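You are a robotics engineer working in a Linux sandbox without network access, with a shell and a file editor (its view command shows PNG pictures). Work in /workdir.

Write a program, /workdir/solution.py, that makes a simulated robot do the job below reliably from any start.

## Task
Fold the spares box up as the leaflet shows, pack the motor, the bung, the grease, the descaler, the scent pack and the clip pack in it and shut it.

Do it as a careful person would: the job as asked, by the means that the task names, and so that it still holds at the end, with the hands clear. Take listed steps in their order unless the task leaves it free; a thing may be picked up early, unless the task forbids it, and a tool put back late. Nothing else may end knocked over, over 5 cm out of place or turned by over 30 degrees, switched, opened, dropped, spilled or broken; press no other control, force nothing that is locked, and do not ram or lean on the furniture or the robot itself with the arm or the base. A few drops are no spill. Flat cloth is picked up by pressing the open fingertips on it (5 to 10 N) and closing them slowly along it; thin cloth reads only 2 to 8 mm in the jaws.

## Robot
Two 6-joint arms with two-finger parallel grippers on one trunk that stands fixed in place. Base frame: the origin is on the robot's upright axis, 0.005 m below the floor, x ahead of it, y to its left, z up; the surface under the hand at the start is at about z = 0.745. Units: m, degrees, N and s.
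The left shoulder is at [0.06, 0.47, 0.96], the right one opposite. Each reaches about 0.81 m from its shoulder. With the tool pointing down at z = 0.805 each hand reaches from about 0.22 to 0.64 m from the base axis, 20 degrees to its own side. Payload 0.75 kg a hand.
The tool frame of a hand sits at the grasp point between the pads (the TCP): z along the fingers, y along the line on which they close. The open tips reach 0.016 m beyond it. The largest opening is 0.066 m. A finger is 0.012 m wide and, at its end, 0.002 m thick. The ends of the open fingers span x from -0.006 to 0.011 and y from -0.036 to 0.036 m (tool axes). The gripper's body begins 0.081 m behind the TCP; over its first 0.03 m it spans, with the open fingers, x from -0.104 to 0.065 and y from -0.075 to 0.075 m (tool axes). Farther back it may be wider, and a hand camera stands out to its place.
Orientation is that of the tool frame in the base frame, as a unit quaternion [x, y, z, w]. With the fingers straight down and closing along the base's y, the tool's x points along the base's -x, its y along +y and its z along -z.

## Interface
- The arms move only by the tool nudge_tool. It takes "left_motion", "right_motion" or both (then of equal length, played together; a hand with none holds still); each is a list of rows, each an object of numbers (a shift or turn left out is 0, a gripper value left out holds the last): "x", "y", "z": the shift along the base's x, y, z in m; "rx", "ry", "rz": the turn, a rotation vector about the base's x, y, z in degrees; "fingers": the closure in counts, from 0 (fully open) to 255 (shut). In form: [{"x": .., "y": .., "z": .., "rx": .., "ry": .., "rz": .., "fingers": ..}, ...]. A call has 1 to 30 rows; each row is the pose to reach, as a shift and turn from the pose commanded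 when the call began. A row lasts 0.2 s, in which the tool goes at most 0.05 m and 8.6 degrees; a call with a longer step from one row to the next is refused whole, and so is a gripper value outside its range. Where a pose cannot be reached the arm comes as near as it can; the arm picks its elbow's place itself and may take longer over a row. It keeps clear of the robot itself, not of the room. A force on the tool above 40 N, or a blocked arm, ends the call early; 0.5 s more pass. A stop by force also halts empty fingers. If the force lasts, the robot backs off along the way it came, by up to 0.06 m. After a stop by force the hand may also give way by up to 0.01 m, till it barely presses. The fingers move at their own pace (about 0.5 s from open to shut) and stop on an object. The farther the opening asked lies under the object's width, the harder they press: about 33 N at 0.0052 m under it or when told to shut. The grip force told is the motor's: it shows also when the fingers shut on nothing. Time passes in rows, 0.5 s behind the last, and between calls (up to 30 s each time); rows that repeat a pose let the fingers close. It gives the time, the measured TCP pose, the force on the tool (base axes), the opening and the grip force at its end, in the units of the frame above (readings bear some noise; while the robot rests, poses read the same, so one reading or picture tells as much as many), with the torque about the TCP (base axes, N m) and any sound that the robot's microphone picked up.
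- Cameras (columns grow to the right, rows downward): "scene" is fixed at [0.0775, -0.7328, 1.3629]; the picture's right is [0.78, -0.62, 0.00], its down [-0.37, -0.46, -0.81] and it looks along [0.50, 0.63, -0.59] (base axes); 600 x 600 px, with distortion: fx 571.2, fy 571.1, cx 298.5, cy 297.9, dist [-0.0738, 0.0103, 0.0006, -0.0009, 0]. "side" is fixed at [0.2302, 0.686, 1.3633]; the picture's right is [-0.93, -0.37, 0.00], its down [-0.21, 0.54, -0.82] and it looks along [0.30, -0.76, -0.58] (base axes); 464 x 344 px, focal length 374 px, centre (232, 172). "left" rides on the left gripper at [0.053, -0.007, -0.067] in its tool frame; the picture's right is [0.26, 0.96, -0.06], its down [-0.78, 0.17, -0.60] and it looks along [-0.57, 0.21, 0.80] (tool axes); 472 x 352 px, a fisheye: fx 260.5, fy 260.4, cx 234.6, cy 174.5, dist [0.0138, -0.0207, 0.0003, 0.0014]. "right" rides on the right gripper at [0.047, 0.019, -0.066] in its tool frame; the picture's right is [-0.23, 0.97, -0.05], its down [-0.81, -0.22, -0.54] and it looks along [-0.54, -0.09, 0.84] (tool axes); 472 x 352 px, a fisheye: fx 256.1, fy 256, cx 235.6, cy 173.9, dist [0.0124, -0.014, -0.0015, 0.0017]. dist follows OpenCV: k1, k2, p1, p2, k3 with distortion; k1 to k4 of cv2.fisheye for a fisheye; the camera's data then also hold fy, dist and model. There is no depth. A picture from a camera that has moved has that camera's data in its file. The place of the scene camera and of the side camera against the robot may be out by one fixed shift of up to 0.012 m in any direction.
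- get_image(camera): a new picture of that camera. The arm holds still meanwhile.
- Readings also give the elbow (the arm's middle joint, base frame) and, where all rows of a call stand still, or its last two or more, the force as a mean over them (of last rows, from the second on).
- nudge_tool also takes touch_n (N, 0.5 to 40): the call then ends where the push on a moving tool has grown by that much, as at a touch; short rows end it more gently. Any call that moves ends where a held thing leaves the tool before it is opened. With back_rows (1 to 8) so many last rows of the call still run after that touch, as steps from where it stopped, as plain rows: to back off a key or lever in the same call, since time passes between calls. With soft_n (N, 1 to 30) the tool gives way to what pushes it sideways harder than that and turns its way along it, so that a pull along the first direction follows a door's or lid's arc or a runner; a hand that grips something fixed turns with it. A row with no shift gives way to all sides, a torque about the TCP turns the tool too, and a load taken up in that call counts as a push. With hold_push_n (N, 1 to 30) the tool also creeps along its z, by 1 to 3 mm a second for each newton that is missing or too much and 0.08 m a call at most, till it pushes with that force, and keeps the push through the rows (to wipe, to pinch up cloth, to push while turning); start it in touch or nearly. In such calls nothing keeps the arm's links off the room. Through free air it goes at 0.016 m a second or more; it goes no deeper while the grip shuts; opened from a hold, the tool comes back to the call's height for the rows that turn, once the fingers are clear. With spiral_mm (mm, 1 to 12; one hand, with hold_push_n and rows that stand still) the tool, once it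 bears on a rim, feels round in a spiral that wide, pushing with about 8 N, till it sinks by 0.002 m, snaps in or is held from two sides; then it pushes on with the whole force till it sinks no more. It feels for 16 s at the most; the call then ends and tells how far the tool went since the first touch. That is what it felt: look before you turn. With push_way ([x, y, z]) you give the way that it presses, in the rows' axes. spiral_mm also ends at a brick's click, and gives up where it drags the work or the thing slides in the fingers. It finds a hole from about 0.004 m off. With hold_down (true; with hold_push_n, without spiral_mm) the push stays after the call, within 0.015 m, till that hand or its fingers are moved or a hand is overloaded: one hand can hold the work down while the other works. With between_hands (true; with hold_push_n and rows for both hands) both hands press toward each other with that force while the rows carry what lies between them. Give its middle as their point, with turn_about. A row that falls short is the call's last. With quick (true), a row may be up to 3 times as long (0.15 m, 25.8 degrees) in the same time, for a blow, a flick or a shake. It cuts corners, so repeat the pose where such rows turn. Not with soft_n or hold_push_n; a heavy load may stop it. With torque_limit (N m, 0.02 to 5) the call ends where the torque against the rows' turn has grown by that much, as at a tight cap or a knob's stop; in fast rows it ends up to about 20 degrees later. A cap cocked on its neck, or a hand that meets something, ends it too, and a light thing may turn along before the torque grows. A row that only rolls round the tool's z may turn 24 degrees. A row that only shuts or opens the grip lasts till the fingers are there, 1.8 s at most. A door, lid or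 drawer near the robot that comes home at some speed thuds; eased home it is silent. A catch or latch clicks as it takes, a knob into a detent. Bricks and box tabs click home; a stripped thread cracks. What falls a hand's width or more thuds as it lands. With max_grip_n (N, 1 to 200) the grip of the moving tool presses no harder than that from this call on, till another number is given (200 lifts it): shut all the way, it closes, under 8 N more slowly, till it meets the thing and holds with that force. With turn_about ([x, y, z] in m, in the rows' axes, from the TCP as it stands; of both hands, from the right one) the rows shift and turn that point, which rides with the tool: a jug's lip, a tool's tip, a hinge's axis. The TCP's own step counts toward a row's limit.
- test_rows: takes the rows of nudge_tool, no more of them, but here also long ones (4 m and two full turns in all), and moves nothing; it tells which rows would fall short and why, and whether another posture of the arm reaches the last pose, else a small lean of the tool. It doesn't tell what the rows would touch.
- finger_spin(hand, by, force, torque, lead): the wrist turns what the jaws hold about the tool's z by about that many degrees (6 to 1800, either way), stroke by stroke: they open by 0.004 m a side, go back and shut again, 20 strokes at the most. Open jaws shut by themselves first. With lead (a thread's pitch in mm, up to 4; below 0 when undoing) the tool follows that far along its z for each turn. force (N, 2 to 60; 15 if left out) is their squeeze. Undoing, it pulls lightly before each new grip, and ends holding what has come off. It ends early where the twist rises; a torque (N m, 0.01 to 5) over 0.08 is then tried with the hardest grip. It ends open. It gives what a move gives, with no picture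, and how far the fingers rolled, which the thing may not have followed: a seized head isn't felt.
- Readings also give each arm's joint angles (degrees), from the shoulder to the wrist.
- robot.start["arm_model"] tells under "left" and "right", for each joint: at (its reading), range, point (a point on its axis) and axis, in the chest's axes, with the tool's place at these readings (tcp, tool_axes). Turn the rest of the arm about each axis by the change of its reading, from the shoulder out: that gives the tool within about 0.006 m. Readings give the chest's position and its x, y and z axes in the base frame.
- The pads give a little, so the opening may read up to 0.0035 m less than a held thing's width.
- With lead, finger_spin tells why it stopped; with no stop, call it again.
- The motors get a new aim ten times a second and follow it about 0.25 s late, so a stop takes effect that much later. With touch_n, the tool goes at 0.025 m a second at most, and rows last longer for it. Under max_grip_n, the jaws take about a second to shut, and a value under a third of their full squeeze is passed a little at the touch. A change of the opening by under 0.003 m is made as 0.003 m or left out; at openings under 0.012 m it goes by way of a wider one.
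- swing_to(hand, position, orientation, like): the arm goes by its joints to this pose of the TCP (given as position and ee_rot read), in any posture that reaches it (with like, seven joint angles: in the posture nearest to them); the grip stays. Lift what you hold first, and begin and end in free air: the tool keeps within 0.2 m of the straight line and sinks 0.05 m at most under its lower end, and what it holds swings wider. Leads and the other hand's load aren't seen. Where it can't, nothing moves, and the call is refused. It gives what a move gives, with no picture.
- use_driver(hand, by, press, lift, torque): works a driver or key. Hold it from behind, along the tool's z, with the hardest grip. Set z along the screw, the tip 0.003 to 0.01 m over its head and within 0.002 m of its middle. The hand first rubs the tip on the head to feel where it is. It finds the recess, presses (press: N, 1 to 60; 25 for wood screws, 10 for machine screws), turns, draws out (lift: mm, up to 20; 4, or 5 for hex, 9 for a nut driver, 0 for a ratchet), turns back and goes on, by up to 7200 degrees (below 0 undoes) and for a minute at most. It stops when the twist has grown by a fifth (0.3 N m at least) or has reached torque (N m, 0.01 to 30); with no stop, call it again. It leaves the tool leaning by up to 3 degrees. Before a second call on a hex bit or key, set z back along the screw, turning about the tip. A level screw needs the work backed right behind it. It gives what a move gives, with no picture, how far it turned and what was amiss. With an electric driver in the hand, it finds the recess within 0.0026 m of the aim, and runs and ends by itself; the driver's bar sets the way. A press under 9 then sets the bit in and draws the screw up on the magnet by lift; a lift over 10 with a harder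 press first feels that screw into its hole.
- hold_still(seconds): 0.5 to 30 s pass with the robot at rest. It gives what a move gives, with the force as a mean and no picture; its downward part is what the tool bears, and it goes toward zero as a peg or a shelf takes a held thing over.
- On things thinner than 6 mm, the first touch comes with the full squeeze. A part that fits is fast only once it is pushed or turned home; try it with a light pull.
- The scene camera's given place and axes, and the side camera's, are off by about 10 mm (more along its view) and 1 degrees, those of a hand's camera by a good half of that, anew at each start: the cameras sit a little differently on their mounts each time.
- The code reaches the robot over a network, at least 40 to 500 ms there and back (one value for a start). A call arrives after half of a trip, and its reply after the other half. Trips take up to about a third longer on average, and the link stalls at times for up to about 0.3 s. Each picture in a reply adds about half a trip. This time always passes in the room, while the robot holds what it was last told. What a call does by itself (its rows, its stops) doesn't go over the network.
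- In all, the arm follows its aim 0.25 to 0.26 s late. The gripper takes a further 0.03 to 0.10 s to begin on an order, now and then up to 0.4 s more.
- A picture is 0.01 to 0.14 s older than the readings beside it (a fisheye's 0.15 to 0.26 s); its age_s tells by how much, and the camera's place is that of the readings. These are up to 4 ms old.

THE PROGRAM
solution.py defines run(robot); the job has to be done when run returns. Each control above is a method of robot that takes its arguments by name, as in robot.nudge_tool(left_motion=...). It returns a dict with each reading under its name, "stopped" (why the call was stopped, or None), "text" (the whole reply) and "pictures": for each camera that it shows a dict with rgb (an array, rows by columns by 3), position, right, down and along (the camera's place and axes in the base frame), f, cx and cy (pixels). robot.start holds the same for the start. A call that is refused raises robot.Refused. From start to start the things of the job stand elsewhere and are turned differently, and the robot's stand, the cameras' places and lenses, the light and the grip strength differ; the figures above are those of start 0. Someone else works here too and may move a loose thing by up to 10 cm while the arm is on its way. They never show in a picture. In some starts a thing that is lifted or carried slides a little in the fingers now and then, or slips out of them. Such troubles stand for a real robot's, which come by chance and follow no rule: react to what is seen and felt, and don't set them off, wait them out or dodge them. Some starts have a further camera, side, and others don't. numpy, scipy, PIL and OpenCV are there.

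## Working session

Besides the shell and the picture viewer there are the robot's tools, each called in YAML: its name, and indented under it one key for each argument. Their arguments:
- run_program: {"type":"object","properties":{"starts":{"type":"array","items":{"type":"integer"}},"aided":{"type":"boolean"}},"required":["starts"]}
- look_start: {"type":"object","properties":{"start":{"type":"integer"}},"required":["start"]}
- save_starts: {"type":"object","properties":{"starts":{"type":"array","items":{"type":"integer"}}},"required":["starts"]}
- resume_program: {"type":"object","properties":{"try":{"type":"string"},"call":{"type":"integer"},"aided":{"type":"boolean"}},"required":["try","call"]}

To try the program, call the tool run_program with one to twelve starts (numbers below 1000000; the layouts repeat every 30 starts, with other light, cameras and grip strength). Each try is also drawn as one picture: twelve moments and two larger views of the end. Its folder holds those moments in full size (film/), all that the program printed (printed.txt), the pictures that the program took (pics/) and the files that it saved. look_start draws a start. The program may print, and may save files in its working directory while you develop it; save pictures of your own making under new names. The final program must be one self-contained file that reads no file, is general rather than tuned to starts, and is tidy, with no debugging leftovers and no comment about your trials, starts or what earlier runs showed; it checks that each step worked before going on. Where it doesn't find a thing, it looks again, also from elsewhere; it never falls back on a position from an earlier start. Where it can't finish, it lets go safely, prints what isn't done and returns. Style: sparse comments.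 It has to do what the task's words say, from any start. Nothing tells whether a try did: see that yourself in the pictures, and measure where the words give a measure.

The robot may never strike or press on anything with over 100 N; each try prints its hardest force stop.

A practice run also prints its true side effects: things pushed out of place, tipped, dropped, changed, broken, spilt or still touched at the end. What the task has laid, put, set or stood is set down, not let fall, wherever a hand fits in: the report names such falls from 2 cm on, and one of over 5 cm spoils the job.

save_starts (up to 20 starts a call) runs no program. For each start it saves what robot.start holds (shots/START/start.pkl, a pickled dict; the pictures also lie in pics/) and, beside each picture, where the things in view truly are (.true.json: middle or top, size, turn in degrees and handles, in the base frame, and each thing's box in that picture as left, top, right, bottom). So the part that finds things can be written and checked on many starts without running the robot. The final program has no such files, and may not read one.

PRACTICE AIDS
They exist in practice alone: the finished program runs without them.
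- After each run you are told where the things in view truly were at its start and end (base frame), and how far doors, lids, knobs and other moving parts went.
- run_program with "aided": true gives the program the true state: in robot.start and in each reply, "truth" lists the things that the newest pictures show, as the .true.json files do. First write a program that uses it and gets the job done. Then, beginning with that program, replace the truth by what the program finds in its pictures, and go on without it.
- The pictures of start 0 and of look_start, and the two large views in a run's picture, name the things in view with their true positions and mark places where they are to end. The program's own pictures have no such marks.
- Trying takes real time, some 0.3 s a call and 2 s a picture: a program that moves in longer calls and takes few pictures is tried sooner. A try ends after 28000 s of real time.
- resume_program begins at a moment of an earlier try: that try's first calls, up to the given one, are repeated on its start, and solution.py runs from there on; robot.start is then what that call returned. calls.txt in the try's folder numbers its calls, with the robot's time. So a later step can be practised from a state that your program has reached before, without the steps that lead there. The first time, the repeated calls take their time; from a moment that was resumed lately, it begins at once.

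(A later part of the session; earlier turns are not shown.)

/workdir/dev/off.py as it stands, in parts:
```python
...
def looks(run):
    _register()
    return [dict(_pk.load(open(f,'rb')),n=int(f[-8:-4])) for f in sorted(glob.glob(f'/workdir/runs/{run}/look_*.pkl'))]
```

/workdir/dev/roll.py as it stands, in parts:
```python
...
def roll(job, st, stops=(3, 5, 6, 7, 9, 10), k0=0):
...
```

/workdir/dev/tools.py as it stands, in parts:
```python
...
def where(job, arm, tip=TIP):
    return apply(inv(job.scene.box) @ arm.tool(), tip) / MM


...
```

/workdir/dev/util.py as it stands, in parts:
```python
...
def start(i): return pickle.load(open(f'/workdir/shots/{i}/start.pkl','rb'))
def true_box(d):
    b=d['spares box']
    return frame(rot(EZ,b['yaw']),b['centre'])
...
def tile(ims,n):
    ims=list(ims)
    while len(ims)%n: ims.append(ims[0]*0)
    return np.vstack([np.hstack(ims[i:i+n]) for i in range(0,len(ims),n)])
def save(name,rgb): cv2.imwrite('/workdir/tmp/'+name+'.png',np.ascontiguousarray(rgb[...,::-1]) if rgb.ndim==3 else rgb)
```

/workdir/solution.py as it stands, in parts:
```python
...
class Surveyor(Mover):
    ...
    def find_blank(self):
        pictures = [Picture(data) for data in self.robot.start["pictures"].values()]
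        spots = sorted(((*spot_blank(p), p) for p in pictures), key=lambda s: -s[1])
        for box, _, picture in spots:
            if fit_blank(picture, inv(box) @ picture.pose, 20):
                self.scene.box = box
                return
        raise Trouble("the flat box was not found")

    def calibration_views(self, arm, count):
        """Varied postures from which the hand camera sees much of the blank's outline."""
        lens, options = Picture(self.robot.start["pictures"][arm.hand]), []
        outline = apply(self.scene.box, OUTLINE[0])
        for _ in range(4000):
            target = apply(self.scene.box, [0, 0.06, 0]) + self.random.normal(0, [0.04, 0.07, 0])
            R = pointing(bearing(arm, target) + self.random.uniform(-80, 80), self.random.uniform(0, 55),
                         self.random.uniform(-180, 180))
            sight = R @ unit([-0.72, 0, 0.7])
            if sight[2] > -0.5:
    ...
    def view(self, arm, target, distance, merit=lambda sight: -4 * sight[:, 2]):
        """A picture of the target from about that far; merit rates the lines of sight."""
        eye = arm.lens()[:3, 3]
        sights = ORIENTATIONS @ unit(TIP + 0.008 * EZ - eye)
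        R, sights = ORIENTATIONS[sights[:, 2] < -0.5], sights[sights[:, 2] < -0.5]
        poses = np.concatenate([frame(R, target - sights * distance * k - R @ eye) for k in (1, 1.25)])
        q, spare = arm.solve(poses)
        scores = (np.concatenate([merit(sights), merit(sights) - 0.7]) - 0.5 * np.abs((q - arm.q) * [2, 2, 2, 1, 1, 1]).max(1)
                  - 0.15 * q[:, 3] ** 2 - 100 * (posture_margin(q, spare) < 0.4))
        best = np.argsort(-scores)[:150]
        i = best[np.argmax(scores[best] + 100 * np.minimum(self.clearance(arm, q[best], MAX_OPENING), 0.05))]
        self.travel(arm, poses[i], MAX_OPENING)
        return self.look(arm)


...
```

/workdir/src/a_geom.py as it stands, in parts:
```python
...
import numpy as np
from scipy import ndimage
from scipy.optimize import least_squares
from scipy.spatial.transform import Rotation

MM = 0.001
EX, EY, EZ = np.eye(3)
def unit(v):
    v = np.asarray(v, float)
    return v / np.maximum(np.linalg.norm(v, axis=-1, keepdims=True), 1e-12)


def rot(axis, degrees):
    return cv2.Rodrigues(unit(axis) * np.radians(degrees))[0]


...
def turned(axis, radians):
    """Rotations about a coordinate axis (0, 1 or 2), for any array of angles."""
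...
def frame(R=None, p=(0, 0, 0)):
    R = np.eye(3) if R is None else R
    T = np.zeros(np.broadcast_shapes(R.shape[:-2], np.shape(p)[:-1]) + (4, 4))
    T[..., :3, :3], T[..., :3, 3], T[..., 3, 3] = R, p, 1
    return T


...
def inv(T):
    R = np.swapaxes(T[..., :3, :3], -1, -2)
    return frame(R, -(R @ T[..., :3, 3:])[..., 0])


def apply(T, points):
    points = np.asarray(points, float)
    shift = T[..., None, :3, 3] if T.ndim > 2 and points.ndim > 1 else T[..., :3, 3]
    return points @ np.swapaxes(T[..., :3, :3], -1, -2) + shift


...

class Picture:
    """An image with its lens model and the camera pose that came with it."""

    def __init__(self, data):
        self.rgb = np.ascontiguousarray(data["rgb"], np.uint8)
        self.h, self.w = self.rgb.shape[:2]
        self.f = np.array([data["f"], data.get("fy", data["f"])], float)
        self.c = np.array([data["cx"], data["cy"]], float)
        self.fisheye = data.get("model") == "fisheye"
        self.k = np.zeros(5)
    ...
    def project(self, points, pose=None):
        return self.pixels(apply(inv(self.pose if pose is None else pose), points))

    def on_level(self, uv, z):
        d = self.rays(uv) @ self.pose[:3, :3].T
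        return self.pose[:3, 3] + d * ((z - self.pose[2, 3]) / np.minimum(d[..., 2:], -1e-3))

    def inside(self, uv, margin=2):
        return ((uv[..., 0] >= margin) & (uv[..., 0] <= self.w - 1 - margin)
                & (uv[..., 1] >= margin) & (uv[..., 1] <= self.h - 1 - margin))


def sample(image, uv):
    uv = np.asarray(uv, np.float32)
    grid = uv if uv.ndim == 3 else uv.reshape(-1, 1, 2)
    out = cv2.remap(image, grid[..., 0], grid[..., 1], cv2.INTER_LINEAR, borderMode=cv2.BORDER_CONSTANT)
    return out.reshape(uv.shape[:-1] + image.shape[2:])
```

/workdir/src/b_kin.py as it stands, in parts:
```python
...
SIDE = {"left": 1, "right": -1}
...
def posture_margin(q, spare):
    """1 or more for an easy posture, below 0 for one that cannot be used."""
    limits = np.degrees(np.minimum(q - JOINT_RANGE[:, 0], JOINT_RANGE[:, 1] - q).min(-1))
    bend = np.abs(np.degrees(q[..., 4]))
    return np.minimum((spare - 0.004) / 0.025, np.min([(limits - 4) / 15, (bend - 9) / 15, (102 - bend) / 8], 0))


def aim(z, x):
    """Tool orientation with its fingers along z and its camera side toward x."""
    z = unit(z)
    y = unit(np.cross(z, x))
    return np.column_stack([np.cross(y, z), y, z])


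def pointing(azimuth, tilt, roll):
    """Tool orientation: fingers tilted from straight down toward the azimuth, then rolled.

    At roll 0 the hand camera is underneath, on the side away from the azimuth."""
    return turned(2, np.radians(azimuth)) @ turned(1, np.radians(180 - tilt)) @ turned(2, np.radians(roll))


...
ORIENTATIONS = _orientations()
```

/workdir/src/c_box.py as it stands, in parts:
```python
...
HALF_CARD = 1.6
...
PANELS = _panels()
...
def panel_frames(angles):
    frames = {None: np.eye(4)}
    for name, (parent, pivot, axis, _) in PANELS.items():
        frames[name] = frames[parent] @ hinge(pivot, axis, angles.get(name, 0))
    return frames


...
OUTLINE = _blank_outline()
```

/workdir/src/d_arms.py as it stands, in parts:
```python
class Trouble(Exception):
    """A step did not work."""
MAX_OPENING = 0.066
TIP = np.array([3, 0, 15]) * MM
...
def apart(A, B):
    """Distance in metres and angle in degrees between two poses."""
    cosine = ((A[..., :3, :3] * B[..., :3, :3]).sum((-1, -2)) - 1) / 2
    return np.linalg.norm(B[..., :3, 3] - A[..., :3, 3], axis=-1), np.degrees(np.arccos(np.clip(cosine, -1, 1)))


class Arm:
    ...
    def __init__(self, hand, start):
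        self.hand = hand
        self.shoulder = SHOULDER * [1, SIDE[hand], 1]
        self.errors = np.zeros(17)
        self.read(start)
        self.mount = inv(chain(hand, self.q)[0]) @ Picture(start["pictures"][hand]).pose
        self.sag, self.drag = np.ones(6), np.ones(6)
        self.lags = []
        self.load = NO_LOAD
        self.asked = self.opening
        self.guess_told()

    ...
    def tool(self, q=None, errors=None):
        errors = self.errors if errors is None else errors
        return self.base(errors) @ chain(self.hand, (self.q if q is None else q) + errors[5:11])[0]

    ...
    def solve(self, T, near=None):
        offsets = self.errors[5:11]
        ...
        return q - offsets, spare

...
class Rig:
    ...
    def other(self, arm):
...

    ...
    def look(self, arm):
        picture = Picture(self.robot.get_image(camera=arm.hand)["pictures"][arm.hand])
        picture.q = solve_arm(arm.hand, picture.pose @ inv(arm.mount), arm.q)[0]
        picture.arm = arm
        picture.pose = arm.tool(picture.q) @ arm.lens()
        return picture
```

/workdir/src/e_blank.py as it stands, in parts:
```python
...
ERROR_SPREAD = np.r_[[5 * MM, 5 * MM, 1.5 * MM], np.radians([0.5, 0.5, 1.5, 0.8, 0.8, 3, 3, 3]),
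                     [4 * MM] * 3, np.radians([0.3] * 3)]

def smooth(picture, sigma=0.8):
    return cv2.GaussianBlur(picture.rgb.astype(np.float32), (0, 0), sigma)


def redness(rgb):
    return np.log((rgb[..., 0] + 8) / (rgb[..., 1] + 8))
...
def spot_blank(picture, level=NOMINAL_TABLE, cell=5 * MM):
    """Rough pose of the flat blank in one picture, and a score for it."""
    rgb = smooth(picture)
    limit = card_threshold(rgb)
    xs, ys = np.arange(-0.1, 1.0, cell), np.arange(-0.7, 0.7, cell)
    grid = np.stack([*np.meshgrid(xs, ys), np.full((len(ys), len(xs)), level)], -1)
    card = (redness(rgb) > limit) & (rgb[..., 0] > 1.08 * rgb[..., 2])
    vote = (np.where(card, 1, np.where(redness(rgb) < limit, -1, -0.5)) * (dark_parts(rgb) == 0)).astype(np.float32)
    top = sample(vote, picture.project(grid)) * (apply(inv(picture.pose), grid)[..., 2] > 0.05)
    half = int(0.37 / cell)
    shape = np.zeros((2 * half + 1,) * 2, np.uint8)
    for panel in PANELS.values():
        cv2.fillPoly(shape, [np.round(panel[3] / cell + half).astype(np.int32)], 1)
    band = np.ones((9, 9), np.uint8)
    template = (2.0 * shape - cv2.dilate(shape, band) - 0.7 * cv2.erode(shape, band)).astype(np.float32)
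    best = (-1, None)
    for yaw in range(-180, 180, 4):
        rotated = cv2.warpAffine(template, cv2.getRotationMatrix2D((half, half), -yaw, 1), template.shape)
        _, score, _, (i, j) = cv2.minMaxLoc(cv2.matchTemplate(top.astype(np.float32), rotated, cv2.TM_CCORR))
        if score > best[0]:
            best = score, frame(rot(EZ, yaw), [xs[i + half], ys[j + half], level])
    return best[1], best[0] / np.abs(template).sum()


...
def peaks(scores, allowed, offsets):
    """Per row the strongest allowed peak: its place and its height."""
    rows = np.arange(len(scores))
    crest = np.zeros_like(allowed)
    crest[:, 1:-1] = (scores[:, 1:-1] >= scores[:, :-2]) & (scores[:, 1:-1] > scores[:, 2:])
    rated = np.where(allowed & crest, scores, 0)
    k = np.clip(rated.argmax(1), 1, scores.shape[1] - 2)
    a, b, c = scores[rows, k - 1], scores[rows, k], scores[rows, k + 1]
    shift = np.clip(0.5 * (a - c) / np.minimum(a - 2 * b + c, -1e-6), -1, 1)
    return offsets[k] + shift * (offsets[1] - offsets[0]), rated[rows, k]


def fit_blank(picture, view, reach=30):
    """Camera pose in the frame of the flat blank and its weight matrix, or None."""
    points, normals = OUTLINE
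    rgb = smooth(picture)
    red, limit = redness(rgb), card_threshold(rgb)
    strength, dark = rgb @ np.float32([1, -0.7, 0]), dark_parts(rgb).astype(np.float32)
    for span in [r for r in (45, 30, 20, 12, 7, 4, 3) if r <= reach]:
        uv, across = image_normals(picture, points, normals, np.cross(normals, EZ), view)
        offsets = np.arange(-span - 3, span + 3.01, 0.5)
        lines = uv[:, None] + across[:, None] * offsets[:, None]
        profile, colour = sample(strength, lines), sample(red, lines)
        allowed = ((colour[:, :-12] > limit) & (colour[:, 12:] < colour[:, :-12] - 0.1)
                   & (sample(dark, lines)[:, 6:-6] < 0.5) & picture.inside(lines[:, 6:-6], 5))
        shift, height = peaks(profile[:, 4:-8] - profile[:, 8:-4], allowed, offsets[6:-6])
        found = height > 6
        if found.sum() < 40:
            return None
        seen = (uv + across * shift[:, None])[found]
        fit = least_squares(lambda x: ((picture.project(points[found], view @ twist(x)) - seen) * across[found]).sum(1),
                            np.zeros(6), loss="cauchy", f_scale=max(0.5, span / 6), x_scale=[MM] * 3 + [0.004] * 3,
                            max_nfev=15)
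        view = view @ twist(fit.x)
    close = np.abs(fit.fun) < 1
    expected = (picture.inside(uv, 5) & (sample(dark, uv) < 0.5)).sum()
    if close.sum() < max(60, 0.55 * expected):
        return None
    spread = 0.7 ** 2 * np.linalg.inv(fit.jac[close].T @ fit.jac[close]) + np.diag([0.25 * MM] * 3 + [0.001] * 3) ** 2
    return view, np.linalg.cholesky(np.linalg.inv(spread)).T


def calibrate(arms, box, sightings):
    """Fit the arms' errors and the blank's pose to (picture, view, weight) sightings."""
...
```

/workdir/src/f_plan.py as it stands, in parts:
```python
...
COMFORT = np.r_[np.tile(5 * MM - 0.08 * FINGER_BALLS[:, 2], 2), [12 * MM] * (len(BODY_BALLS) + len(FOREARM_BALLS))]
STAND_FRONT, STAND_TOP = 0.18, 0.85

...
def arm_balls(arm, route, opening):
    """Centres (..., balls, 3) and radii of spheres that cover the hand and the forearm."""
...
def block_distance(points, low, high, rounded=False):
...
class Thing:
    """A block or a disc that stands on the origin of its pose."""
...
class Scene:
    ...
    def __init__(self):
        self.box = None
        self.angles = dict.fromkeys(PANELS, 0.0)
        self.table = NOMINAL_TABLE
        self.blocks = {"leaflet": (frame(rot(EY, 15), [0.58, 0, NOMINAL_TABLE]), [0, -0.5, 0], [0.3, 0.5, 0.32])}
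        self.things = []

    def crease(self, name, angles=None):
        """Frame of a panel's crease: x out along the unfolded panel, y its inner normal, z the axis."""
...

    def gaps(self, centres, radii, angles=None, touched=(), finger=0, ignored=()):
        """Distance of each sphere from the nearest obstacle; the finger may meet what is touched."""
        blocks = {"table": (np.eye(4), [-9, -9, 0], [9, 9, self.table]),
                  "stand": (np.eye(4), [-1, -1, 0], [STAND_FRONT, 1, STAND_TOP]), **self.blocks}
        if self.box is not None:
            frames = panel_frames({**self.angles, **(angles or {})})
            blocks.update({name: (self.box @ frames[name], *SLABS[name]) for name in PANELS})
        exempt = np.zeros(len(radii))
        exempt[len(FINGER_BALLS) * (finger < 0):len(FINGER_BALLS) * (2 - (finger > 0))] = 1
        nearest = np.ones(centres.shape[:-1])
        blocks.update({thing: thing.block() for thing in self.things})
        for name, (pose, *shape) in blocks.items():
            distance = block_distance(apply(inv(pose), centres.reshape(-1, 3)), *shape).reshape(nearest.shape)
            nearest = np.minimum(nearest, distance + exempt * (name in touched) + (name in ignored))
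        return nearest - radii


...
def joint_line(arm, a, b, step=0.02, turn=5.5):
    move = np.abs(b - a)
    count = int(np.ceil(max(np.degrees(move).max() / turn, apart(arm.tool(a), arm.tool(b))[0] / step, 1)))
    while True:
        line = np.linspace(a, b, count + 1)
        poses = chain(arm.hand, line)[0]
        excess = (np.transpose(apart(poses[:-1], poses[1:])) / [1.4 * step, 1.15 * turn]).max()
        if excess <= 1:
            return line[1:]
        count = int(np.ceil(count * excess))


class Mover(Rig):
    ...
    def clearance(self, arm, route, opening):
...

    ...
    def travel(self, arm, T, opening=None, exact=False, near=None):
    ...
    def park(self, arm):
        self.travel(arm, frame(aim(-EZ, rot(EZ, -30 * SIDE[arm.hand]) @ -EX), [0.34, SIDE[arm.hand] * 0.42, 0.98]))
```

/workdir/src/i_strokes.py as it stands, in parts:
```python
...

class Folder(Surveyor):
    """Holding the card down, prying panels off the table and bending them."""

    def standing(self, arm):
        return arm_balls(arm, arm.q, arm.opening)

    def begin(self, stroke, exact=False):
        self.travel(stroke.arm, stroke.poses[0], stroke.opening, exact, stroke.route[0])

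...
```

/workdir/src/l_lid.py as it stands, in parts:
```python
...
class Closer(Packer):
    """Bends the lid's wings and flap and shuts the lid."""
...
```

View /workdir/tmp/a.png

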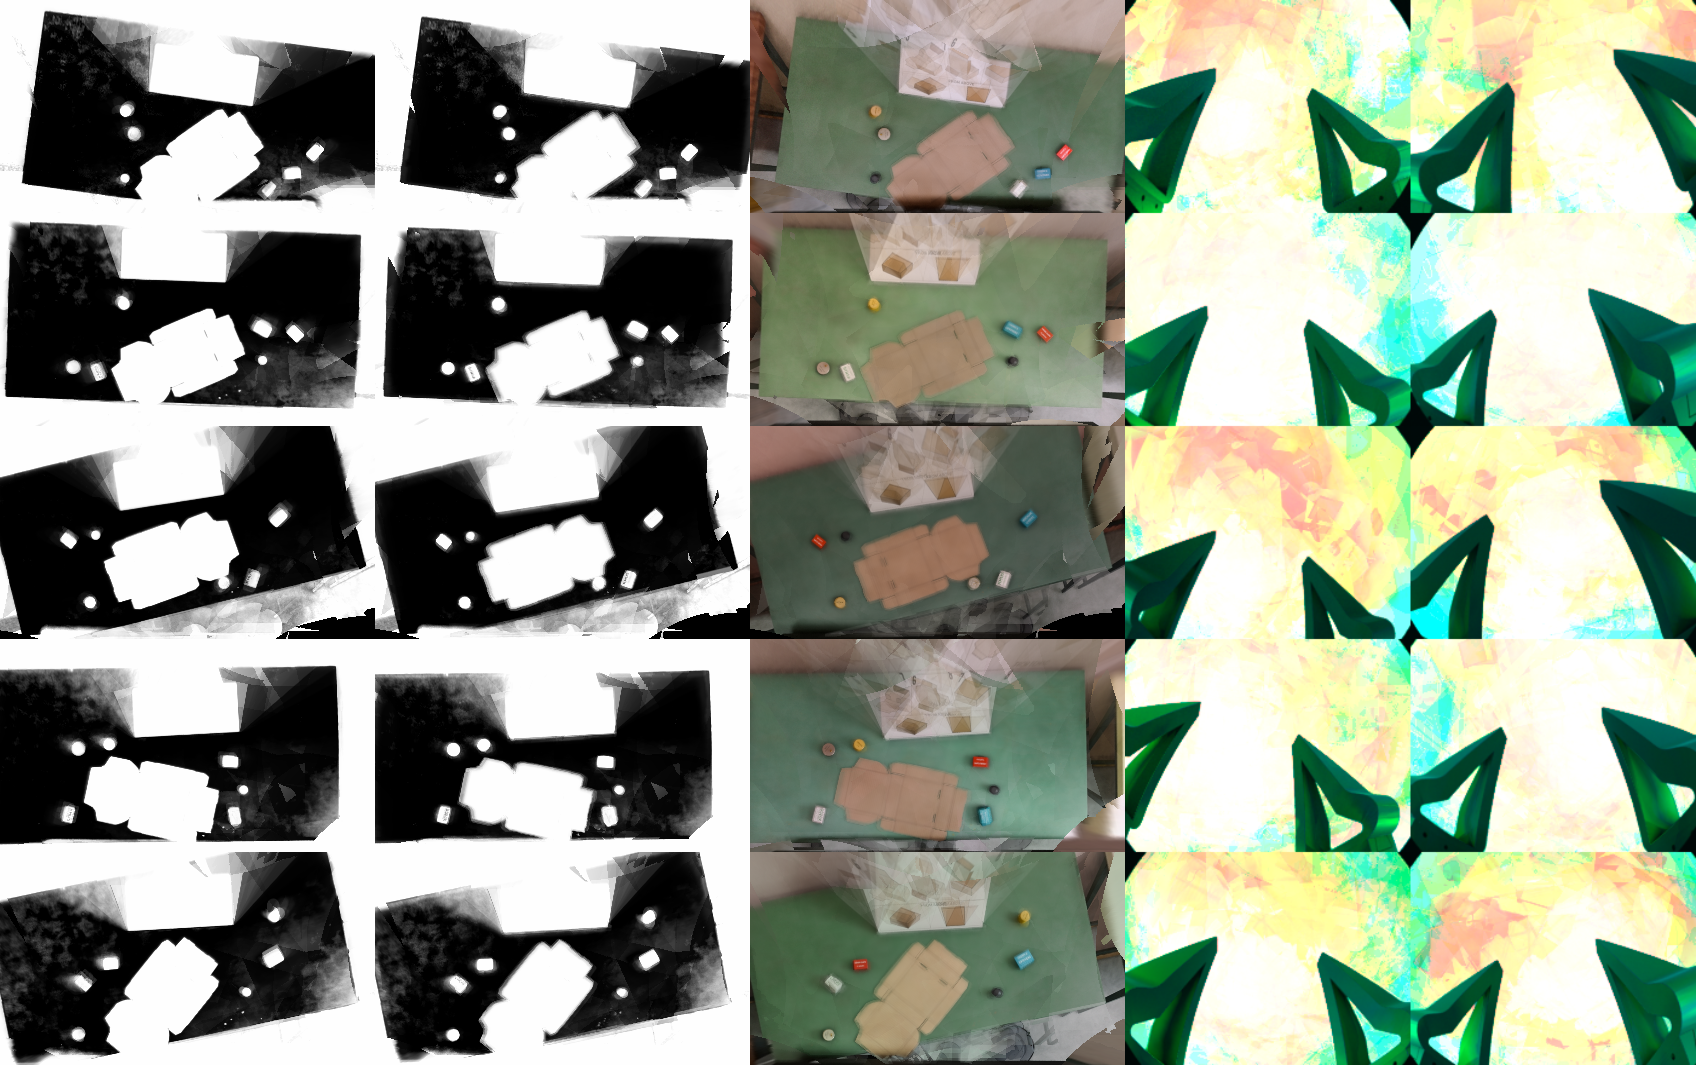

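```bash
cd /workdir && python3 - <<'E'
s=open('src/a_geom.py').read()
s=s.replace("from scipy import ndimage\nfrom scipy.optimize import least_squares\n","from scipy import ndimage\nfrom scipy.optimize import least_squares, linear_sum_assignment\n")
a=s.index("    def on_level("); b=s.index("    def inside(")
s=s[:a]+s[b:]
s=s.replace('''class Picture:
''','''def shift(way):
    return frame(None, way)


def flat(x, y, z, degrees):
    return frame(turned(2, np.radians(degrees)), np.stack(np.broadcast_arrays(x, y, z), -1))


def heading(T):
    return np.degrees(np.arctan2(T[..., 1, 0], T[..., 0, 0]))


class Picture:
''')
s+='''

def blur(image, sigma):
    return cv2.GaussianBlur(np.asarray(image, np.float32), (0, 0), sigma)


def grown(mask, steps):
    """The mask enlarged by so many pixels, or shrunk for a negative number."""
    kernel = cv2.getStructuringElement(cv2.MORPH_ELLIPSE, (2 * abs(steps) + 1,) * 2)
    return (cv2.dilate if steps > 0 else cv2.erode)(mask.astype(np.uint8), kernel) > 0


def patches(mask, least):
    """The connected parts of a mask that have at least so many pixels."""
    labels, _ = ndimage.label(mask)
    return (np.bincount(labels.ravel()) >= least)[labels] & mask


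def hull_mask(shape, pixels):
    hull = cv2.convexHull(np.round(np.asarray(pixels) * 16).astype(np.int32))
    return cv2.fillConvexPoly(np.zeros(shape, np.uint8), hull, 1, shift=4) > 0


class Grid:
    """Square cells on a part of the table; columns run along x, rows along y."""

    def __init__(self, low, high, cell):
        self.low, self.cell = np.array(low, float), cell
        self.xy = np.stack(np.meshgrid(*(np.arange(a, b, cell) for a, b in zip(low, high))), -1)
        self.shape = self.xy.shape[:2]

    def points(self, z):
        return np.insert(self.xy, 2, z, 2)

    def pixels(self, points):
        return (np.asarray(points)[..., :2] - self.low) / self.cell

    def read(self, image, points):
        i = np.clip(np.round(self.pixels(points)).astype(int), 0, np.array(self.shape[::-1]) - 1)
        return image[i[..., 1], i[..., 0]]

    def depth(self, mask):
        """Distance from the mask's border, below 0 outside it."""
        return (ndimage.distance_transform_edt(mask) - ndimage.distance_transform_edt(~mask)) * self.cell
'''
open('src/a_geom.py','w').write(s)

s=open('src/e_blank.py').read()
s=s.replace('''def smooth(picture, sigma=0.8):
    return cv2.GaussianBlur(picture.rgb.astype(np.float32), (0, 0), sigma)


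''','').replace("smooth(picture)","blur(picture.rgb, 0.8)")
s=s.replace("    shift = np.clip(0.5 * (a - c)","    part = np.clip(0.5 * (a - c)").replace("offsets[k] + shift *","offsets[k] + part *")
s=s.replace("shift, height = peaks","moved, height = peaks").replace("across * shift[:, None]","across * moved[:, None]")
open('src/e_blank.py','w').write(s)

s=open('src/f_plan.py').read()
s=s.replace('''    move = np.abs(b - a)
    count =''','''    if a[4] * b[4] < 0:
        # The wrist goes through its straight posture with the other joints at rest.
        across = np.tile(a + (b - a) * a[4] / (a[4] - b[4]), (4, 1))
        across[:, 4] = np.radians(np.linspace(-10, 10, 4)) * np.sign(b[4])
        return [*joint_line(arm, a, across[0]), *across[1:], *joint_line(arm, across[-1], b)]
    move = np.abs(b - a)
    count =''')
s=s.replace("STAND_FRONT, STAND_TOP = 0.18, 0.85","STAND_FRONT, STAND_TOP = 0.183, 0.86")
s=s.replace('''        self.things = []
''','''        self.things = []
        self.inland = None
''')
open('src/f_plan.py','w').write(s)
E
cat > src/g_survey.py <<'E'
TABLE_GRID = Grid((0.1, -0.8), (1.0, 0.8), 3 * MM)
LEAFLET_WIDTH, LEAFLET_HEIGHT, LEAFLET_LEAN = 0.42, 0.3, 18
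TINT_WEIGHTS = np.float32([1, 1, 0.25])


def bearing(arm, point):
    d = point - arm.shoulder
    return np.degrees(np.arctan2(d[1], d[0]))


def tints(picture):
    """Per pixel the logarithms of red over green, of blue over green, and of the brightness."""
    return np.log(blur(picture.rgb, 0.8) + 4) @ np.float32([[1, 0, 1 / 3], [-1, -1, 1 / 3], [0, 1, 1 / 3]])


def unlike(tint, other, weights=TINT_WEIGHTS):
    return np.linalg.norm((tint - other) * weights, axis=-1)


def behind_stand(eye, ways):
    """Whether the robot's stand cuts off these downward lines of sight."""
    return eye[..., 0] + ways[..., 0] * np.maximum(eye[..., 2] - STAND_TOP, 0) / np.maximum(-ways[..., 2], 1e-3) < STAND_FRONT


def mosaic(pictures, images, points):
    """The mean of the images at points on the table, in favour of near and steep views, and its weight."""
    total, weights = 0, 1e-6
    for picture, image in zip(pictures, images):
        uv, ways = picture.project(points), points - picture.pose[:3, 3]
        clear = (sample(picture.clear, uv) > 0.99) & ~behind_stand(picture.pose[:3, 3], ways)
        weight = (clear * (ways[..., 2] / (ways ** 2).sum(-1)) ** 2)[..., None]
        total, weights = total + weight * sample(image, uv), weights + weight
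    return (total / weights).astype(np.float32), weights[..., 0]


class Surveyor(Mover):
    """Finds the blank, calibrates the arms and cameras on it, and maps the table."""

    def find_blank(self, pictures):
        for box, _, picture in sorted(((*spot_blank(p), p) for p in pictures), key=lambda s: -s[1]):
            if fit_blank(picture, inv(box) @ picture.pose, 20):
                self.scene.box = box
                return
        raise Trouble("the flat box was not found")

    def calibration_views(self, arm, count):
        """Varied postures from which the hand camera sees much of the blank's outline."""
        lens, options = Picture(self.robot.start["pictures"][arm.hand]), []
        outline = apply(self.scene.box, OUTLINE[0])
        for _ in range(6000):
            target = apply(self.scene.box, [0, 0.06, 0]) + self.random.normal(0, [0.04, 0.07, 0])
            R = pointing(bearing(arm, target) + self.random.uniform(-80, 80), self.random.uniform(0, 55),
                         self.random.uniform(-180, 180))
            sight = R @ unit([-0.72, 0, 0.7])
            if sight[2] > -0.5:
                continue
            eye = target + sight * self.random.uniform(0.17, 0.3) / sight[2]
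            T = frame(R, eye - R @ arm.mount[:3, 3])
            q, spare = arm.solve(T)
            if posture_margin(q, spare) < 0.4 or abs(q[3]) > 1.5 or T[2, 3] < self.scene.table + 0.1:
                continue
            uv = lens.project(outline, T @ arm.mount)
            free = lens.inside(uv, 15) & ((uv[:, 1] < 0.8 * lens.c[1]) | (abs(uv[:, 0] - lens.c[0]) < lens.w / 6))
            if (free & ~behind_stand(eye, outline - eye)).sum() > 140 and self.clearance(arm, [q], MAX_OPENING)[0] > 0.05:
                options.append(q)
            if len(options) >= 80:
                break
        if len(options) < count:
            raise Trouble("the box cannot be viewed")
        options, scale = np.array(options), np.array([2, 2, 2, 1, 1.5, 0.6])
        chosen = [options[np.argmax([arm.tool(q)[2, 3] - arm.tool(q)[2, 2] * 0.2 for q in options])]]
        while len(chosen) < count:
            chosen.append(options[np.min([np.linalg.norm((options - q) * scale, axis=1) for q in chosen], 0).argmax()])
        views = [chosen.pop(0)]
        while chosen:
            views.append(chosen.pop(int(np.argmin([np.abs(q - views[-1]).max() for q in chosen]))))
        return views

    def calibrate_arms(self):
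        """Find the arms' errors and the table's height; gives the pictures that were taken."""
        sightings, pictures, arms = [], [], list(self.arms.values())
        for arm in arms:
            self.park(self.other(arm))
            own = 0
            for q in self.calibration_views(arm, 11):
                self.travel(arm, arm.tool(q), MAX_OPENING)
                picture = self.look(arm)
                pictures.append(picture)
                fit = fit_blank(picture, inv(self.scene.box) @ picture.pose, 20) if own else None
                fit = fit or fit_blank(picture, inv(spot_blank(picture)[0]) @ picture.pose)
                fit = fit or fit_blank(picture, inv(self.scene.box) @ picture.pose, 45)
                if fit:
                    sightings.append((picture, *fit))
                    own += 1
                    if own in (1, 3, 6):
                        self.scene.box = calibrate(arms, self.scene.box, sightings)[0]
            if own < 7:
                raise Trouble("the %s camera did not make out the flat box" % arm.hand)
        self.scene.box, misses = calibrate(arms, self.scene.box, sightings)
        if np.sort(misses)[-3] > 3 or max(abs(arm.errors / ERROR_SPREAD).max() for arm in arms) > 4.5:
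            raise Trouble("the views of the flat box do not agree")
        self.scene.table = self.scene.box[2, 3] - HALF_CARD * MM
        for picture in pictures:
            picture.pose = picture.arm.tool(picture.q) @ picture.arm.lens()
        return pictures

    def view(self, arm, target, distance, merit=lambda sights: -4 * sights[:, 2]):
        """A picture of the target from about that far; merit rates the lines of sight."""
        eye = arm.lens()[:3, 3]
        sights = ORIENTATIONS @ unit(TIP + 0.008 * EZ - eye)
        R, sights = ORIENTATIONS[sights[:, 2] < -0.5], sights[sights[:, 2] < -0.5]
        R, sights, spans = np.tile(R, (2, 1, 1)), np.tile(sights, (2, 1)), np.repeat([1, 1.25], len(R))
        eyes = target - sights * distance * spans[:, None]
        poses = frame(R, eyes - R @ eye)
        q, spare = arm.solve(poses)
        scores = (merit(sights) - 2.5 * spans - 0.5 * np.abs((q - arm.q) * [2, 2, 2, 1, 1, 1]).max(1) - 0.15 * q[:, 3] ** 2
                  - 100 * (posture_margin(q, spare) < 0.4) - 30 * np.maximum(0, STAND_FRONT - eyes[:, 0]))
        best = np.argsort(-scores)[:300]
        i = best[np.argmax(scores[best] + 100 * np.minimum(self.clearance(arm, q[best], MAX_OPENING), 0.05))]
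        self.travel(arm, poses[i], MAX_OPENING)
        return self.look(arm)

    def overview(self):
        pictures = []
        for arm in reversed(self.arms.values()):
            self.park(self.other(arm))
            for spot in np.array([(0.6, 0.12), (0.6, 0.42), (0.36, 0.42)]) + self.random.normal(0, 0.015, (3, 2)):
                pictures.append(self.view(arm, np.append(spot * [1, SIDE[arm.hand]], self.scene.table), 0.33))
        return pictures

    def learn_colours(self, arm, pictures):
        """How card and table look to this hand's camera, and which of its pixels the open fingers hide."""
        images, tones = [tints(p) for p in pictures], []
        for out in (-0.012, 0.015):
            points = apply(self.scene.box, OUTLINE[0] + out * OUTLINE[1])
            points = points[points[:, 0] > np.percentile(points[:, 0], 40)]
            seen = np.vstack([sample(image, p.project(points)) for p, image in zip(pictures, images)])
            tones.append(np.median(seen[seen[:, 2] > np.percentile(seen[:, 2], 80) - 0.5], 0))
        arm.card, arm.table = tones
        shown = np.sum([np.min([unlike(image, tone, [1, 1, 0.2]) for tone in tones], 0) < 0.1 for image in images], 0)
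        dark = np.median([image[..., 2] for image in images], 0) < arm.card[2] - 0.35
        hidden = patches(grown(grown((shown == 0) & dark, -2), 4), 400)
        arm.clear = patches(~grown(hidden, 2), hidden.size / 4)

    def develop(self, picture):
        """Add the tints, and the pixels that no arm hides."""
        picture.tint, picture.clear = tints(picture), picture.arm.clear.astype(np.float32)
        centres, radii = arm_balls(self.other(picture.arm), *picture.other)
        local = apply(inv(picture.pose), centres)
        sizes = picture.f[0] * np.arctan((radii + 8 * MM) / np.linalg.norm(local, axis=1)) * 1.15
        for uv, size in zip(picture.pixels(local)[local[:, 2] > 0], sizes[local[:, 2] > 0]):
            cv2.circle(picture.clear, (int(uv[0]), int(uv[1])), int(size) + 1, 0, -1)
        return picture

    def map_table(self, pictures):
        """Find the table's outline and the leaflet that stands on it."""
        grid = TABLE_GRID
        top, weight = mosaic(pictures, [p.tint - p.arm.table for p in pictures], grid.points(self.scene.table))
        green = (unlike(top, 0, [1, 1, 0.1]) < 0.14) & (weight > 0.1)
        green = patches(grown(grown(green, -2), 2), 4000)
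        if not green.any():
            raise Trouble("the table was not made out")
        self.scene.inland = grid.depth(hull_mask(grid.shape, np.argwhere(green)[:, ::-1]))
        white = (~green & (top[..., 2] > 0.15) & (self.scene.inland > 0)).astype(np.float32)
        white[self.scene.gaps(grid.points(self.scene.table), np.zeros(1), only=PANELS) < 5 * MM] = 0
        patch, best = Grid((-0.27, -0.27), (0.271, 0.271), grid.cell), (0.5, None)
        for yaw in range(-40, 41, 2):
            x, y = np.moveaxis(patch.xy @ rot(EZ, yaw)[:2, :2], -1, 0)
            foot, around = ((x > -m) & (x < 0.05) & (abs(y) < LEAFLET_WIDTH / 2 + m) for m in (0, 0.03))
            around &= ~foot
            scores = cv2.filter2D(white, -1, foot / foot.sum() - around / around.sum())
            if scores.max() > best[0]:
                best = scores.max(), flat(*grid.xy.reshape(-1, 2)[scores.argmax()], self.scene.table, yaw)
        if best[1] is not None:
            half = LEAFLET_WIDTH / 2 + 0.01
            self.scene.blocks = {"leaflet": (best[1] @ frame(rot(EY, LEAFLET_LEAN)), [-0.004, -half, 0],
                                             [0.2, half, LEAFLET_HEIGHT])}
E
cat > src/h_things.py <<'E'
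# name: (usual size of the part to grip, round or not, tint against the card's, spread of that tint)
KINDS = {
    "motor": ((48, 48, 21), True, (-0.1, 0.08, 0), (0.12, 0.12, 0.3)),
    "bung": ((36, 36, 22), True, (-0.14, 0.2, -1.1), (0.1, 0.1, 0.3)),
    "grease": ((43, 43, 23), True, (0.02, -0.45, 0), (0.1, 0.22, 0.25)),
    "descaler": ((62, 40, 22), False, (-0.65, 0.28, -0.05), (0.2, 0.1, 0.2)),
    "scent pack": ((59, 36, 26), False, (-0.18, 0.14, 0.3), (0.08, 0.08, 0.17)),
    "clip pack": ((52, 36, 18), False, (0.8, -0.2, -0.5), (0.25, 0.2, 0.3)),
}
THING_LEVEL = 17 * MM


def box_mask(picture, scene):
    """The pixels that the box covers."""
    mask, frames = np.zeros((picture.h, picture.w), np.uint8), panel_frames(scene.angles)
    for name, (_, _, _, outline) in PANELS.items():
        rim = np.linspace(outline, np.roll(outline, -1, 0), 6, endpoint=False, axis=1).reshape(-1, 2)
        uv = picture.project(apply(scene.box @ frames[name], np.insert(rim, 2, 0, 1)))
        cv2.fillPoly(mask, [np.round(uv).astype(np.int32)], 1)
    return mask


def strangeness(picture, scene):
    """Per pixel, 0 where it shows table or box and 1 where it shows something else; then its tint."""
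    arm, tint = picture.arm, picture.tint
    plain = ((unlike(tint, arm.table) < 0.2) * picture.clear)[::4, ::4, None]
    local = (blur(tint[::4, ::4] * plain, 7) + 0.01 * arm.table) / (blur(plain, 7)[..., None] + 0.01)
    strange = unlike(tint, cv2.resize(local, (picture.w, picture.h)))
    shaded = arm.card + np.clip(tint[..., 2:] - arm.card[2], -0.6, 0.1) * np.float32([-0.3, 0.35, 1])
    strange = np.where(grown(box_mask(picture, scene), 3), np.minimum(strange, unlike(tint, shaded)), strange)
    return np.dstack([np.clip(strange / 0.1 - 1, 0, 1), tint - arm.card]).astype(np.float32)


def match_shape(name, strange, grid, lean=(0, 0), scales=(1,)):
    """The best place for a kind of thing on a map, seen along lean: score, thing, and the cells that it covers."""
    size, rounded = np.array(KINDS[name][0]) * MM, KINDS[name][1]
    half = int(0.06 / grid.cell)
    corners = turned(2, np.arange(24) * np.pi / 12)[:, :2, 0] if rounded else np.array([(1, 1), (1, -1), (-1, -1), (-1, 1)])
    levels = np.array([size[2] * 0.7 * (name == "motor"), size[2]]) - THING_LEVEL

    def rated(yaw, scale):
        rim = corners * size[:2] * scale / 2 @ rot(EZ, -yaw)[:2, :2] + np.multiply.outer(levels, lean)[:, None]
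        fine = hull_mask((6 * half + 3,) * 2, rim.reshape(-1, 2) * 3 / grid.cell + 3 * half + 1)
        shape = cv2.resize(fine.astype(np.float32), (2 * half + 1,) * 2, interpolation=cv2.INTER_AREA)
        band = grown(shape > 0.5, round(0.009 / grid.cell))
        scores = cv2.filter2D(strange, -1, (2 * shape - band) / shape.sum(), borderType=cv2.BORDER_CONSTANT)
        return scores.max(), yaw, scale, np.unravel_index(scores.argmax(), scores.shape), rim.reshape(-1, 2)

    yaws = [0] if rounded else max(rated(yaw, 1)[:2] for yaw in range(0, 180, 12))[1] + np.arange(-6, 7, 2)
    score, yaw, scale, at, rim = max((rated(yaw, scale) for yaw in yaws for scale in scales), key=lambda r: r[0])
    thing = Thing(name, flat(*grid.xy[at], 0, yaw), size * [scale, scale, 1], rounded)
    return score, thing, hull_mask(grid.shape, grid.pixels(grid.xy[at] + 0.7 * rim))


def spot_things(names, top, grid, lean=(0, 0)):
    """Those of the named things that a map of strangeness and tints shows."""
    strange, radius = np.ascontiguousarray(top[..., 0]), round(0.045 / grid.cell)
    blobs = blur(strange, 0.011 / grid.cell) - 0.7 * blur(strange, 0.03 / grid.cell)
    crests = np.argwhere((blobs == ndimage.maximum_filter(blobs, radius)) & (blobs > 0.22))
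    found = []
    for j, i in sorted(crests, key=lambda c: -blobs[tuple(c)])[:12]:
        patch = Grid(grid.xy[j, i] - radius * grid.cell, grid.xy[j, i] + (radius + 0.5) * grid.cell, grid.cell)
        near = sample(top, grid.pixels(patch.xy))
        found.append([])
        for name in names:
            score, thing, core = match_shape(name, np.ascontiguousarray(near[..., 0]), patch, lean, (0.93, 1, 1.07))
            off = (np.median(near[core, 1:], 0) - KINDS[name][2]) / KINDS[name][3]
            thing.score = score - 0.03 * off @ off
            found[-1].append(thing)
    if not found:
        return []
    rows, columns = linear_sum_assignment([[max(t.score, 0.2) for t in row] for row in found], maximize=True)
    return [found[r][c] for r, c in zip(rows, columns) if found[r][c].score > 0.2]


class Finder(Surveyor):
    """Finds the things that are to be packed."""

    def spot(self, names, pictures, grid, lean=(0, 0)):
        scene = self.scene
        points = grid.points(scene.table + THING_LEVEL)
        top = mosaic(pictures, [strangeness(p, scene) for p in pictures], points)[0]
        known = list(scene.blocks) + [thing for thing in scene.things if thing.name not in names]
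        top[..., 0] *= (scene.gaps(points, np.zeros(1), only=known) > 0) & (TABLE_GRID.read(scene.inland, points) > 0)
        things = spot_things(names, top, grid, lean)
        for thing in things:
            on_card = scene.gaps(thing.pose[None, :3, 3] + EZ * scene.box[2, 3], np.zeros(1), only=PANELS)[0] < 0
            thing.pose[2, 3] = scene.table + 2 * HALF_CARD * MM * on_card
        return things

    def find_things(self, pictures):
        """Find the things that are not yet packed, with more pictures as long as one is missing."""
        packed = [thing for thing in self.scene.things if thing.cell]
        names = [name for name in KINDS if name not in [thing.name for thing in packed]]
        for _ in range(3):
            self.scene.things = packed + self.spot(names, pictures, TABLE_GRID)
            if len(self.scene.things) == len(KINDS):
                return
            pictures = [self.develop(p) for p in self.overview()]
            for arm in self.arms.values():
                self.park(self.other(arm))
                pictures.append(self.develop(self.view(arm, np.array([0.38, SIDE[arm.hand] * 0.12, self.scene.table]), 0.3)))

    def check_thing(self, arm, thing):
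        """Look closely at a thing and note where it is; false if it is not there or not wholly in view."""
        for _ in range(2):
            centre = thing.pose[:3, 3] + EZ * THING_LEVEL
            picture = self.develop(self.view(arm, centre, 0.2, lambda sights: -8 * sights[:, 2]))
            way = centre - picture.pose[:3, 3]
            names = [t.name for t in self.scene.things if t is thing or not t.cell and apart(t.pose, thing.pose)[0] < 0.16]
            seen = self.spot(names, [picture], Grid(centre[:2] - 0.15, centre[:2] + 0.15, 1.5 * MM), -way[:2] / way[2])
            seen = [t for t in seen if t.name == thing.name]
            if not seen:
                return False
            moved = apart(seen[0].pose, thing.pose)[0]
            thing.pose, thing.size = seen[0].pose, seen[0].size
            if moved < 0.025:
                return True
        return False

    def survey(self, pictures):
        self.find_blank(pictures)
        pictures = self.calibrate_arms() + self.overview()
        for arm in self.arms.values():
            self.learn_colours(arm, [p for p in pictures if p.arm is arm])
        self.map_table([self.develop(p) for p in pictures])
        self.find_things(pictures)
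E
python3 - <<'E'
s=open('/workdir/src/d_arms.py').read()
s=s.replace("        picture.arm = arm\n","        picture.arm, picture.other = arm, (self.other(arm).q, self.other(arm).opening)\n")
open('/workdir/src/d_arms.py','w').write(s)
s=open('/workdir/src/f_plan.py').read()
s=s.replace("finger=0, ignored=()):","finger=0, ignored=(), only=None):")
s=s.replace('''        for name, (pose, *shape) in blocks.items():
            distance = block_distance(apply(inv(pose), centres.reshape(-1, 3)), *shape).reshape(nearest.shape)
            nearest = np.minimum(nearest, distance + exempt * (name in touched) + (name in ignored))
''','''        for name in set(blocks if only is None else only) - set(ignored):
            pose, *shape = blocks[name]
            distance = block_distance(apply(inv(pose), centres.reshape(-1, 3)), *shape).reshape(nearest.shape)
            nearest = np.minimum(nearest, distance + exempt * (name in touched))
''')
s=s.replace('''        self.travel(arm, frame(aim(-EZ, rot(EZ, -30 * SIDE[arm.hand]) @ -EX), [0.34, SIDE[arm.hand] * 0.42, 0.98]))''','''        T = frame(aim(-EZ, rot(EZ, -30 * SIDE[arm.hand]) @ -EX), [0.34, SIDE[arm.hand] * 0.42, 0.98])
        if apart(arm.tool(), T)[0] > 0.03:
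            self.travel(arm, T)''')
open('/workdir/src/f_plan.py','w').write(s)
s=open('/workdir/src/i_strokes.py').read()
s=s.replace("class Folder(Surveyor)","class Folder(Finder)")
open('/workdir/src/i_strokes.py','w').write(s)
E
cat > dev/an18.py <<'E'
exec(open('/workdir/dev/off.py').read())
import time
ims=[]
for run in sys.argv[1:]:
    Ls=looks(run); sc=Ls[-1]['scene']; arms=Ls[-1]['arms']; tr=Ls[-1]['all']
    job=Closer(Fake); blocks=job.scene.blocks; job.arms=arms; job.scene=sc; sc.things=[]; sc.blocks=blocks; ps=[]
    for l in Ls[:28]:
        p=l['picture']; h=p.arm.hand; p.arm=arms[h]; p.pose=arms[h].tool(p.q)@arms[h].lens(); o=l['arms']['left' if h=='right' else 'right']; p.other=(o.q,o.opening); ps.append(p)
    t=time.time()
    for a in arms.values(): job.learn_colours(a,[p for p in ps if p.arm is a])
    t1=time.time(); job.map_table([job.develop(p) for p in ps]); t2=time.time()
    th=job.spot(list(KINDS),ps,TABLE_GRID); t3=time.time()
    G=sc.box@inv(true_box(tr))
    err=lambda x:'%s %.2f %s %d %.0f;'%(x.name[:3],x.score,((x.pose[:3,3]-apply(G,tr[x.name]['centre']))[:2]/MM).round(),0 if x.rounded else (heading(x.pose)-tr[x.name]['yaw']+90)%180-90,(x.size[0]-tr[x.name]['size'][0])/MM)
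    print(run,'%.1f %.1f %.1f'%(t1-t,t2-t1,t3-t2),max(abs(a.errors/ERROR_SPREAD).max() for a in arms.values()).round(1),*map(err,th))
    top=mosaic(ps,[p.rgb for p in ps],TABLE_GRID.points(sc.table))[0].astype(np.uint8)
    top[abs(sc.inland)<0.004]=(255,255,0); sc.things=th
    top[abs(sc.gaps(TABLE_GRID.points(sc.table+0.008),np.zeros(1),only=['leaflet']+th)-0.003)<0.0018]=(255,0,255)
    m=np.vstack([cv2.resize(np.where(a.clear[...,None],[p for p in ps if p.arm is a][-1].rgb,np.uint8([255,0,255])),(200,150)) for a in arms.values()])
    ims.append(np.hstack([top.transpose(1,0,2)[::-1,::-1][:300],m]))
    out=[]
    for x in th:
        c=x.pose[:3,3]+EZ*THING_LEVEL; ok=[p for p in ps if sample(grown(p.clear>0.5,-25).astype(np.float32),p.project(c)[None])[0]>.5]
        if not ok: continue
        p=min(ok,key=lambda p:np.linalg.norm(c-p.pose[:3,3])); way=c-p.pose[:3,3]
        out+=[err(y) for y in job.spot([x.name],[p],Grid(c[:2]-.15,c[:2]+.15,1.5*MM),-way[:2]/way[2])]
    print('    single',*out,'%.1f'%(time.time()-t3))
save('a',tile(ims,2))
E
python3 dev/an18.py 053_start{1,5,7,16,25}
```

```text
053_start1 0.4 0.9 1.5 1.2 mot 0.77 [ 0. -3.] 0 1; gre 0.58 [ 2. -1.] 0 5; cli 0.60 [12. -7.] 89 -2; des 0.77 [1. 1.] -1 7; bun 0.53 [-4.  1.] 0 1; sce 0.68 [603. 276.] 39 -3;
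    single mot 0.92 [ 2. -1.] 0 1; gre 0.86 [ 1. -1.] 0 2; cli 0.40 [2. 4.] 13 2; des 0.91 [3. 3.] -1 -1; bun 0.83 [-2.  1.] 0 -5; sce 0.71 [616. 360.] -47 -3; 1.9
053_start5 0.3 0.8 1.5 2.0 mot 0.80 [2. 1.] 0 1; gre 0.58 [6. 1.] 0 5; cli 0.56 [4. 9.] -87 1; sce 0.50 [16.  8.] 85 2; des 0.61 [ 1. 11.] -66 1; bun 0.45 [-3. -3.] 0 1;
    single mot 0.89 [2. 1.] 0 1; gre 0.90 [ 4. -1.] 0 2; cli 0.84 [-1. -0.] -1 1; sce 0.83 [ 5. -1.] -5 -2; des 0.83 [-2. -3.] 4 -7; bun 0.84 [-2.  0.] 0 -5; 2.0
053_start7 0.3 0.8 1.6 3.4 gre 0.75 [-1.  1.] 0 4; cli 0.63 [ 0. -2.] -1 8; mot 0.64 [ 2. -1.] 0 2; des 0.68 [3. 1.] 0 6; bun 0.61 [-3.  2.] 0 1; sce 0.66 [534. 373.] -66 -5;
    single gre 0.68 [4. 1.] 0 -2; cli 0.49 [ 6. -8.] -31 0; mot 0.69 [ 5. -1.] 0 2; des 0.55 [5. 1.] 0 6; bun 0.87 [-1.  2.] 0 -5; sce 0.40 [552. 301.] -40 -5; 2.1
053_start16 0.4 0.8 1.5 2.7 mot 0.67 [2. 1.] 0 1; gre 0.57 [0. 2.] 0 4; cli 0.51 [-0. 14.] 75 -0; bun 0.60 [ 1. -4.] 0 1; sce 0.72 [ 572. -643.] -75 3; des 0.59 [9. 1.] 83 2;
    single mot 0.88 [ 2. -1.] 0 1; gre 0.83 [ 2. -1.] 0 1; cli 0.48 [ 1. 14.] 87 -8; bun 0.89 [-1. -1.] 0 -5; sce 0.67 [ 477. -725.] 13 3; des 0.60 [-6. -0.] -1 -2; 2.1
053_start25 0.3 0.8 1.5 2.2 mot 0.83 [-3. -1.] 0 5; gre 0.52 [ 5. -1.] 0 5; cli 0.52 [ -3. -11.] -77 2; sce 0.51 [ -9. -11.] -74 4; des 0.65 [-7. 17.] 59 -3; bun 0.51 [-0. -4.] 0 1;
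    single mot 0.88 [-2. -1.] 0 2; gre 0.77 [10.  2.] 0 2; cli 0.73 [ 4. -8.] -83 -6; sce 0.82 [ 2. -0.] 0 4; des 0.77 [ 1. 15.] 43 -7; bun 0.86 [1. 0.] 0 -5; 2.0
```

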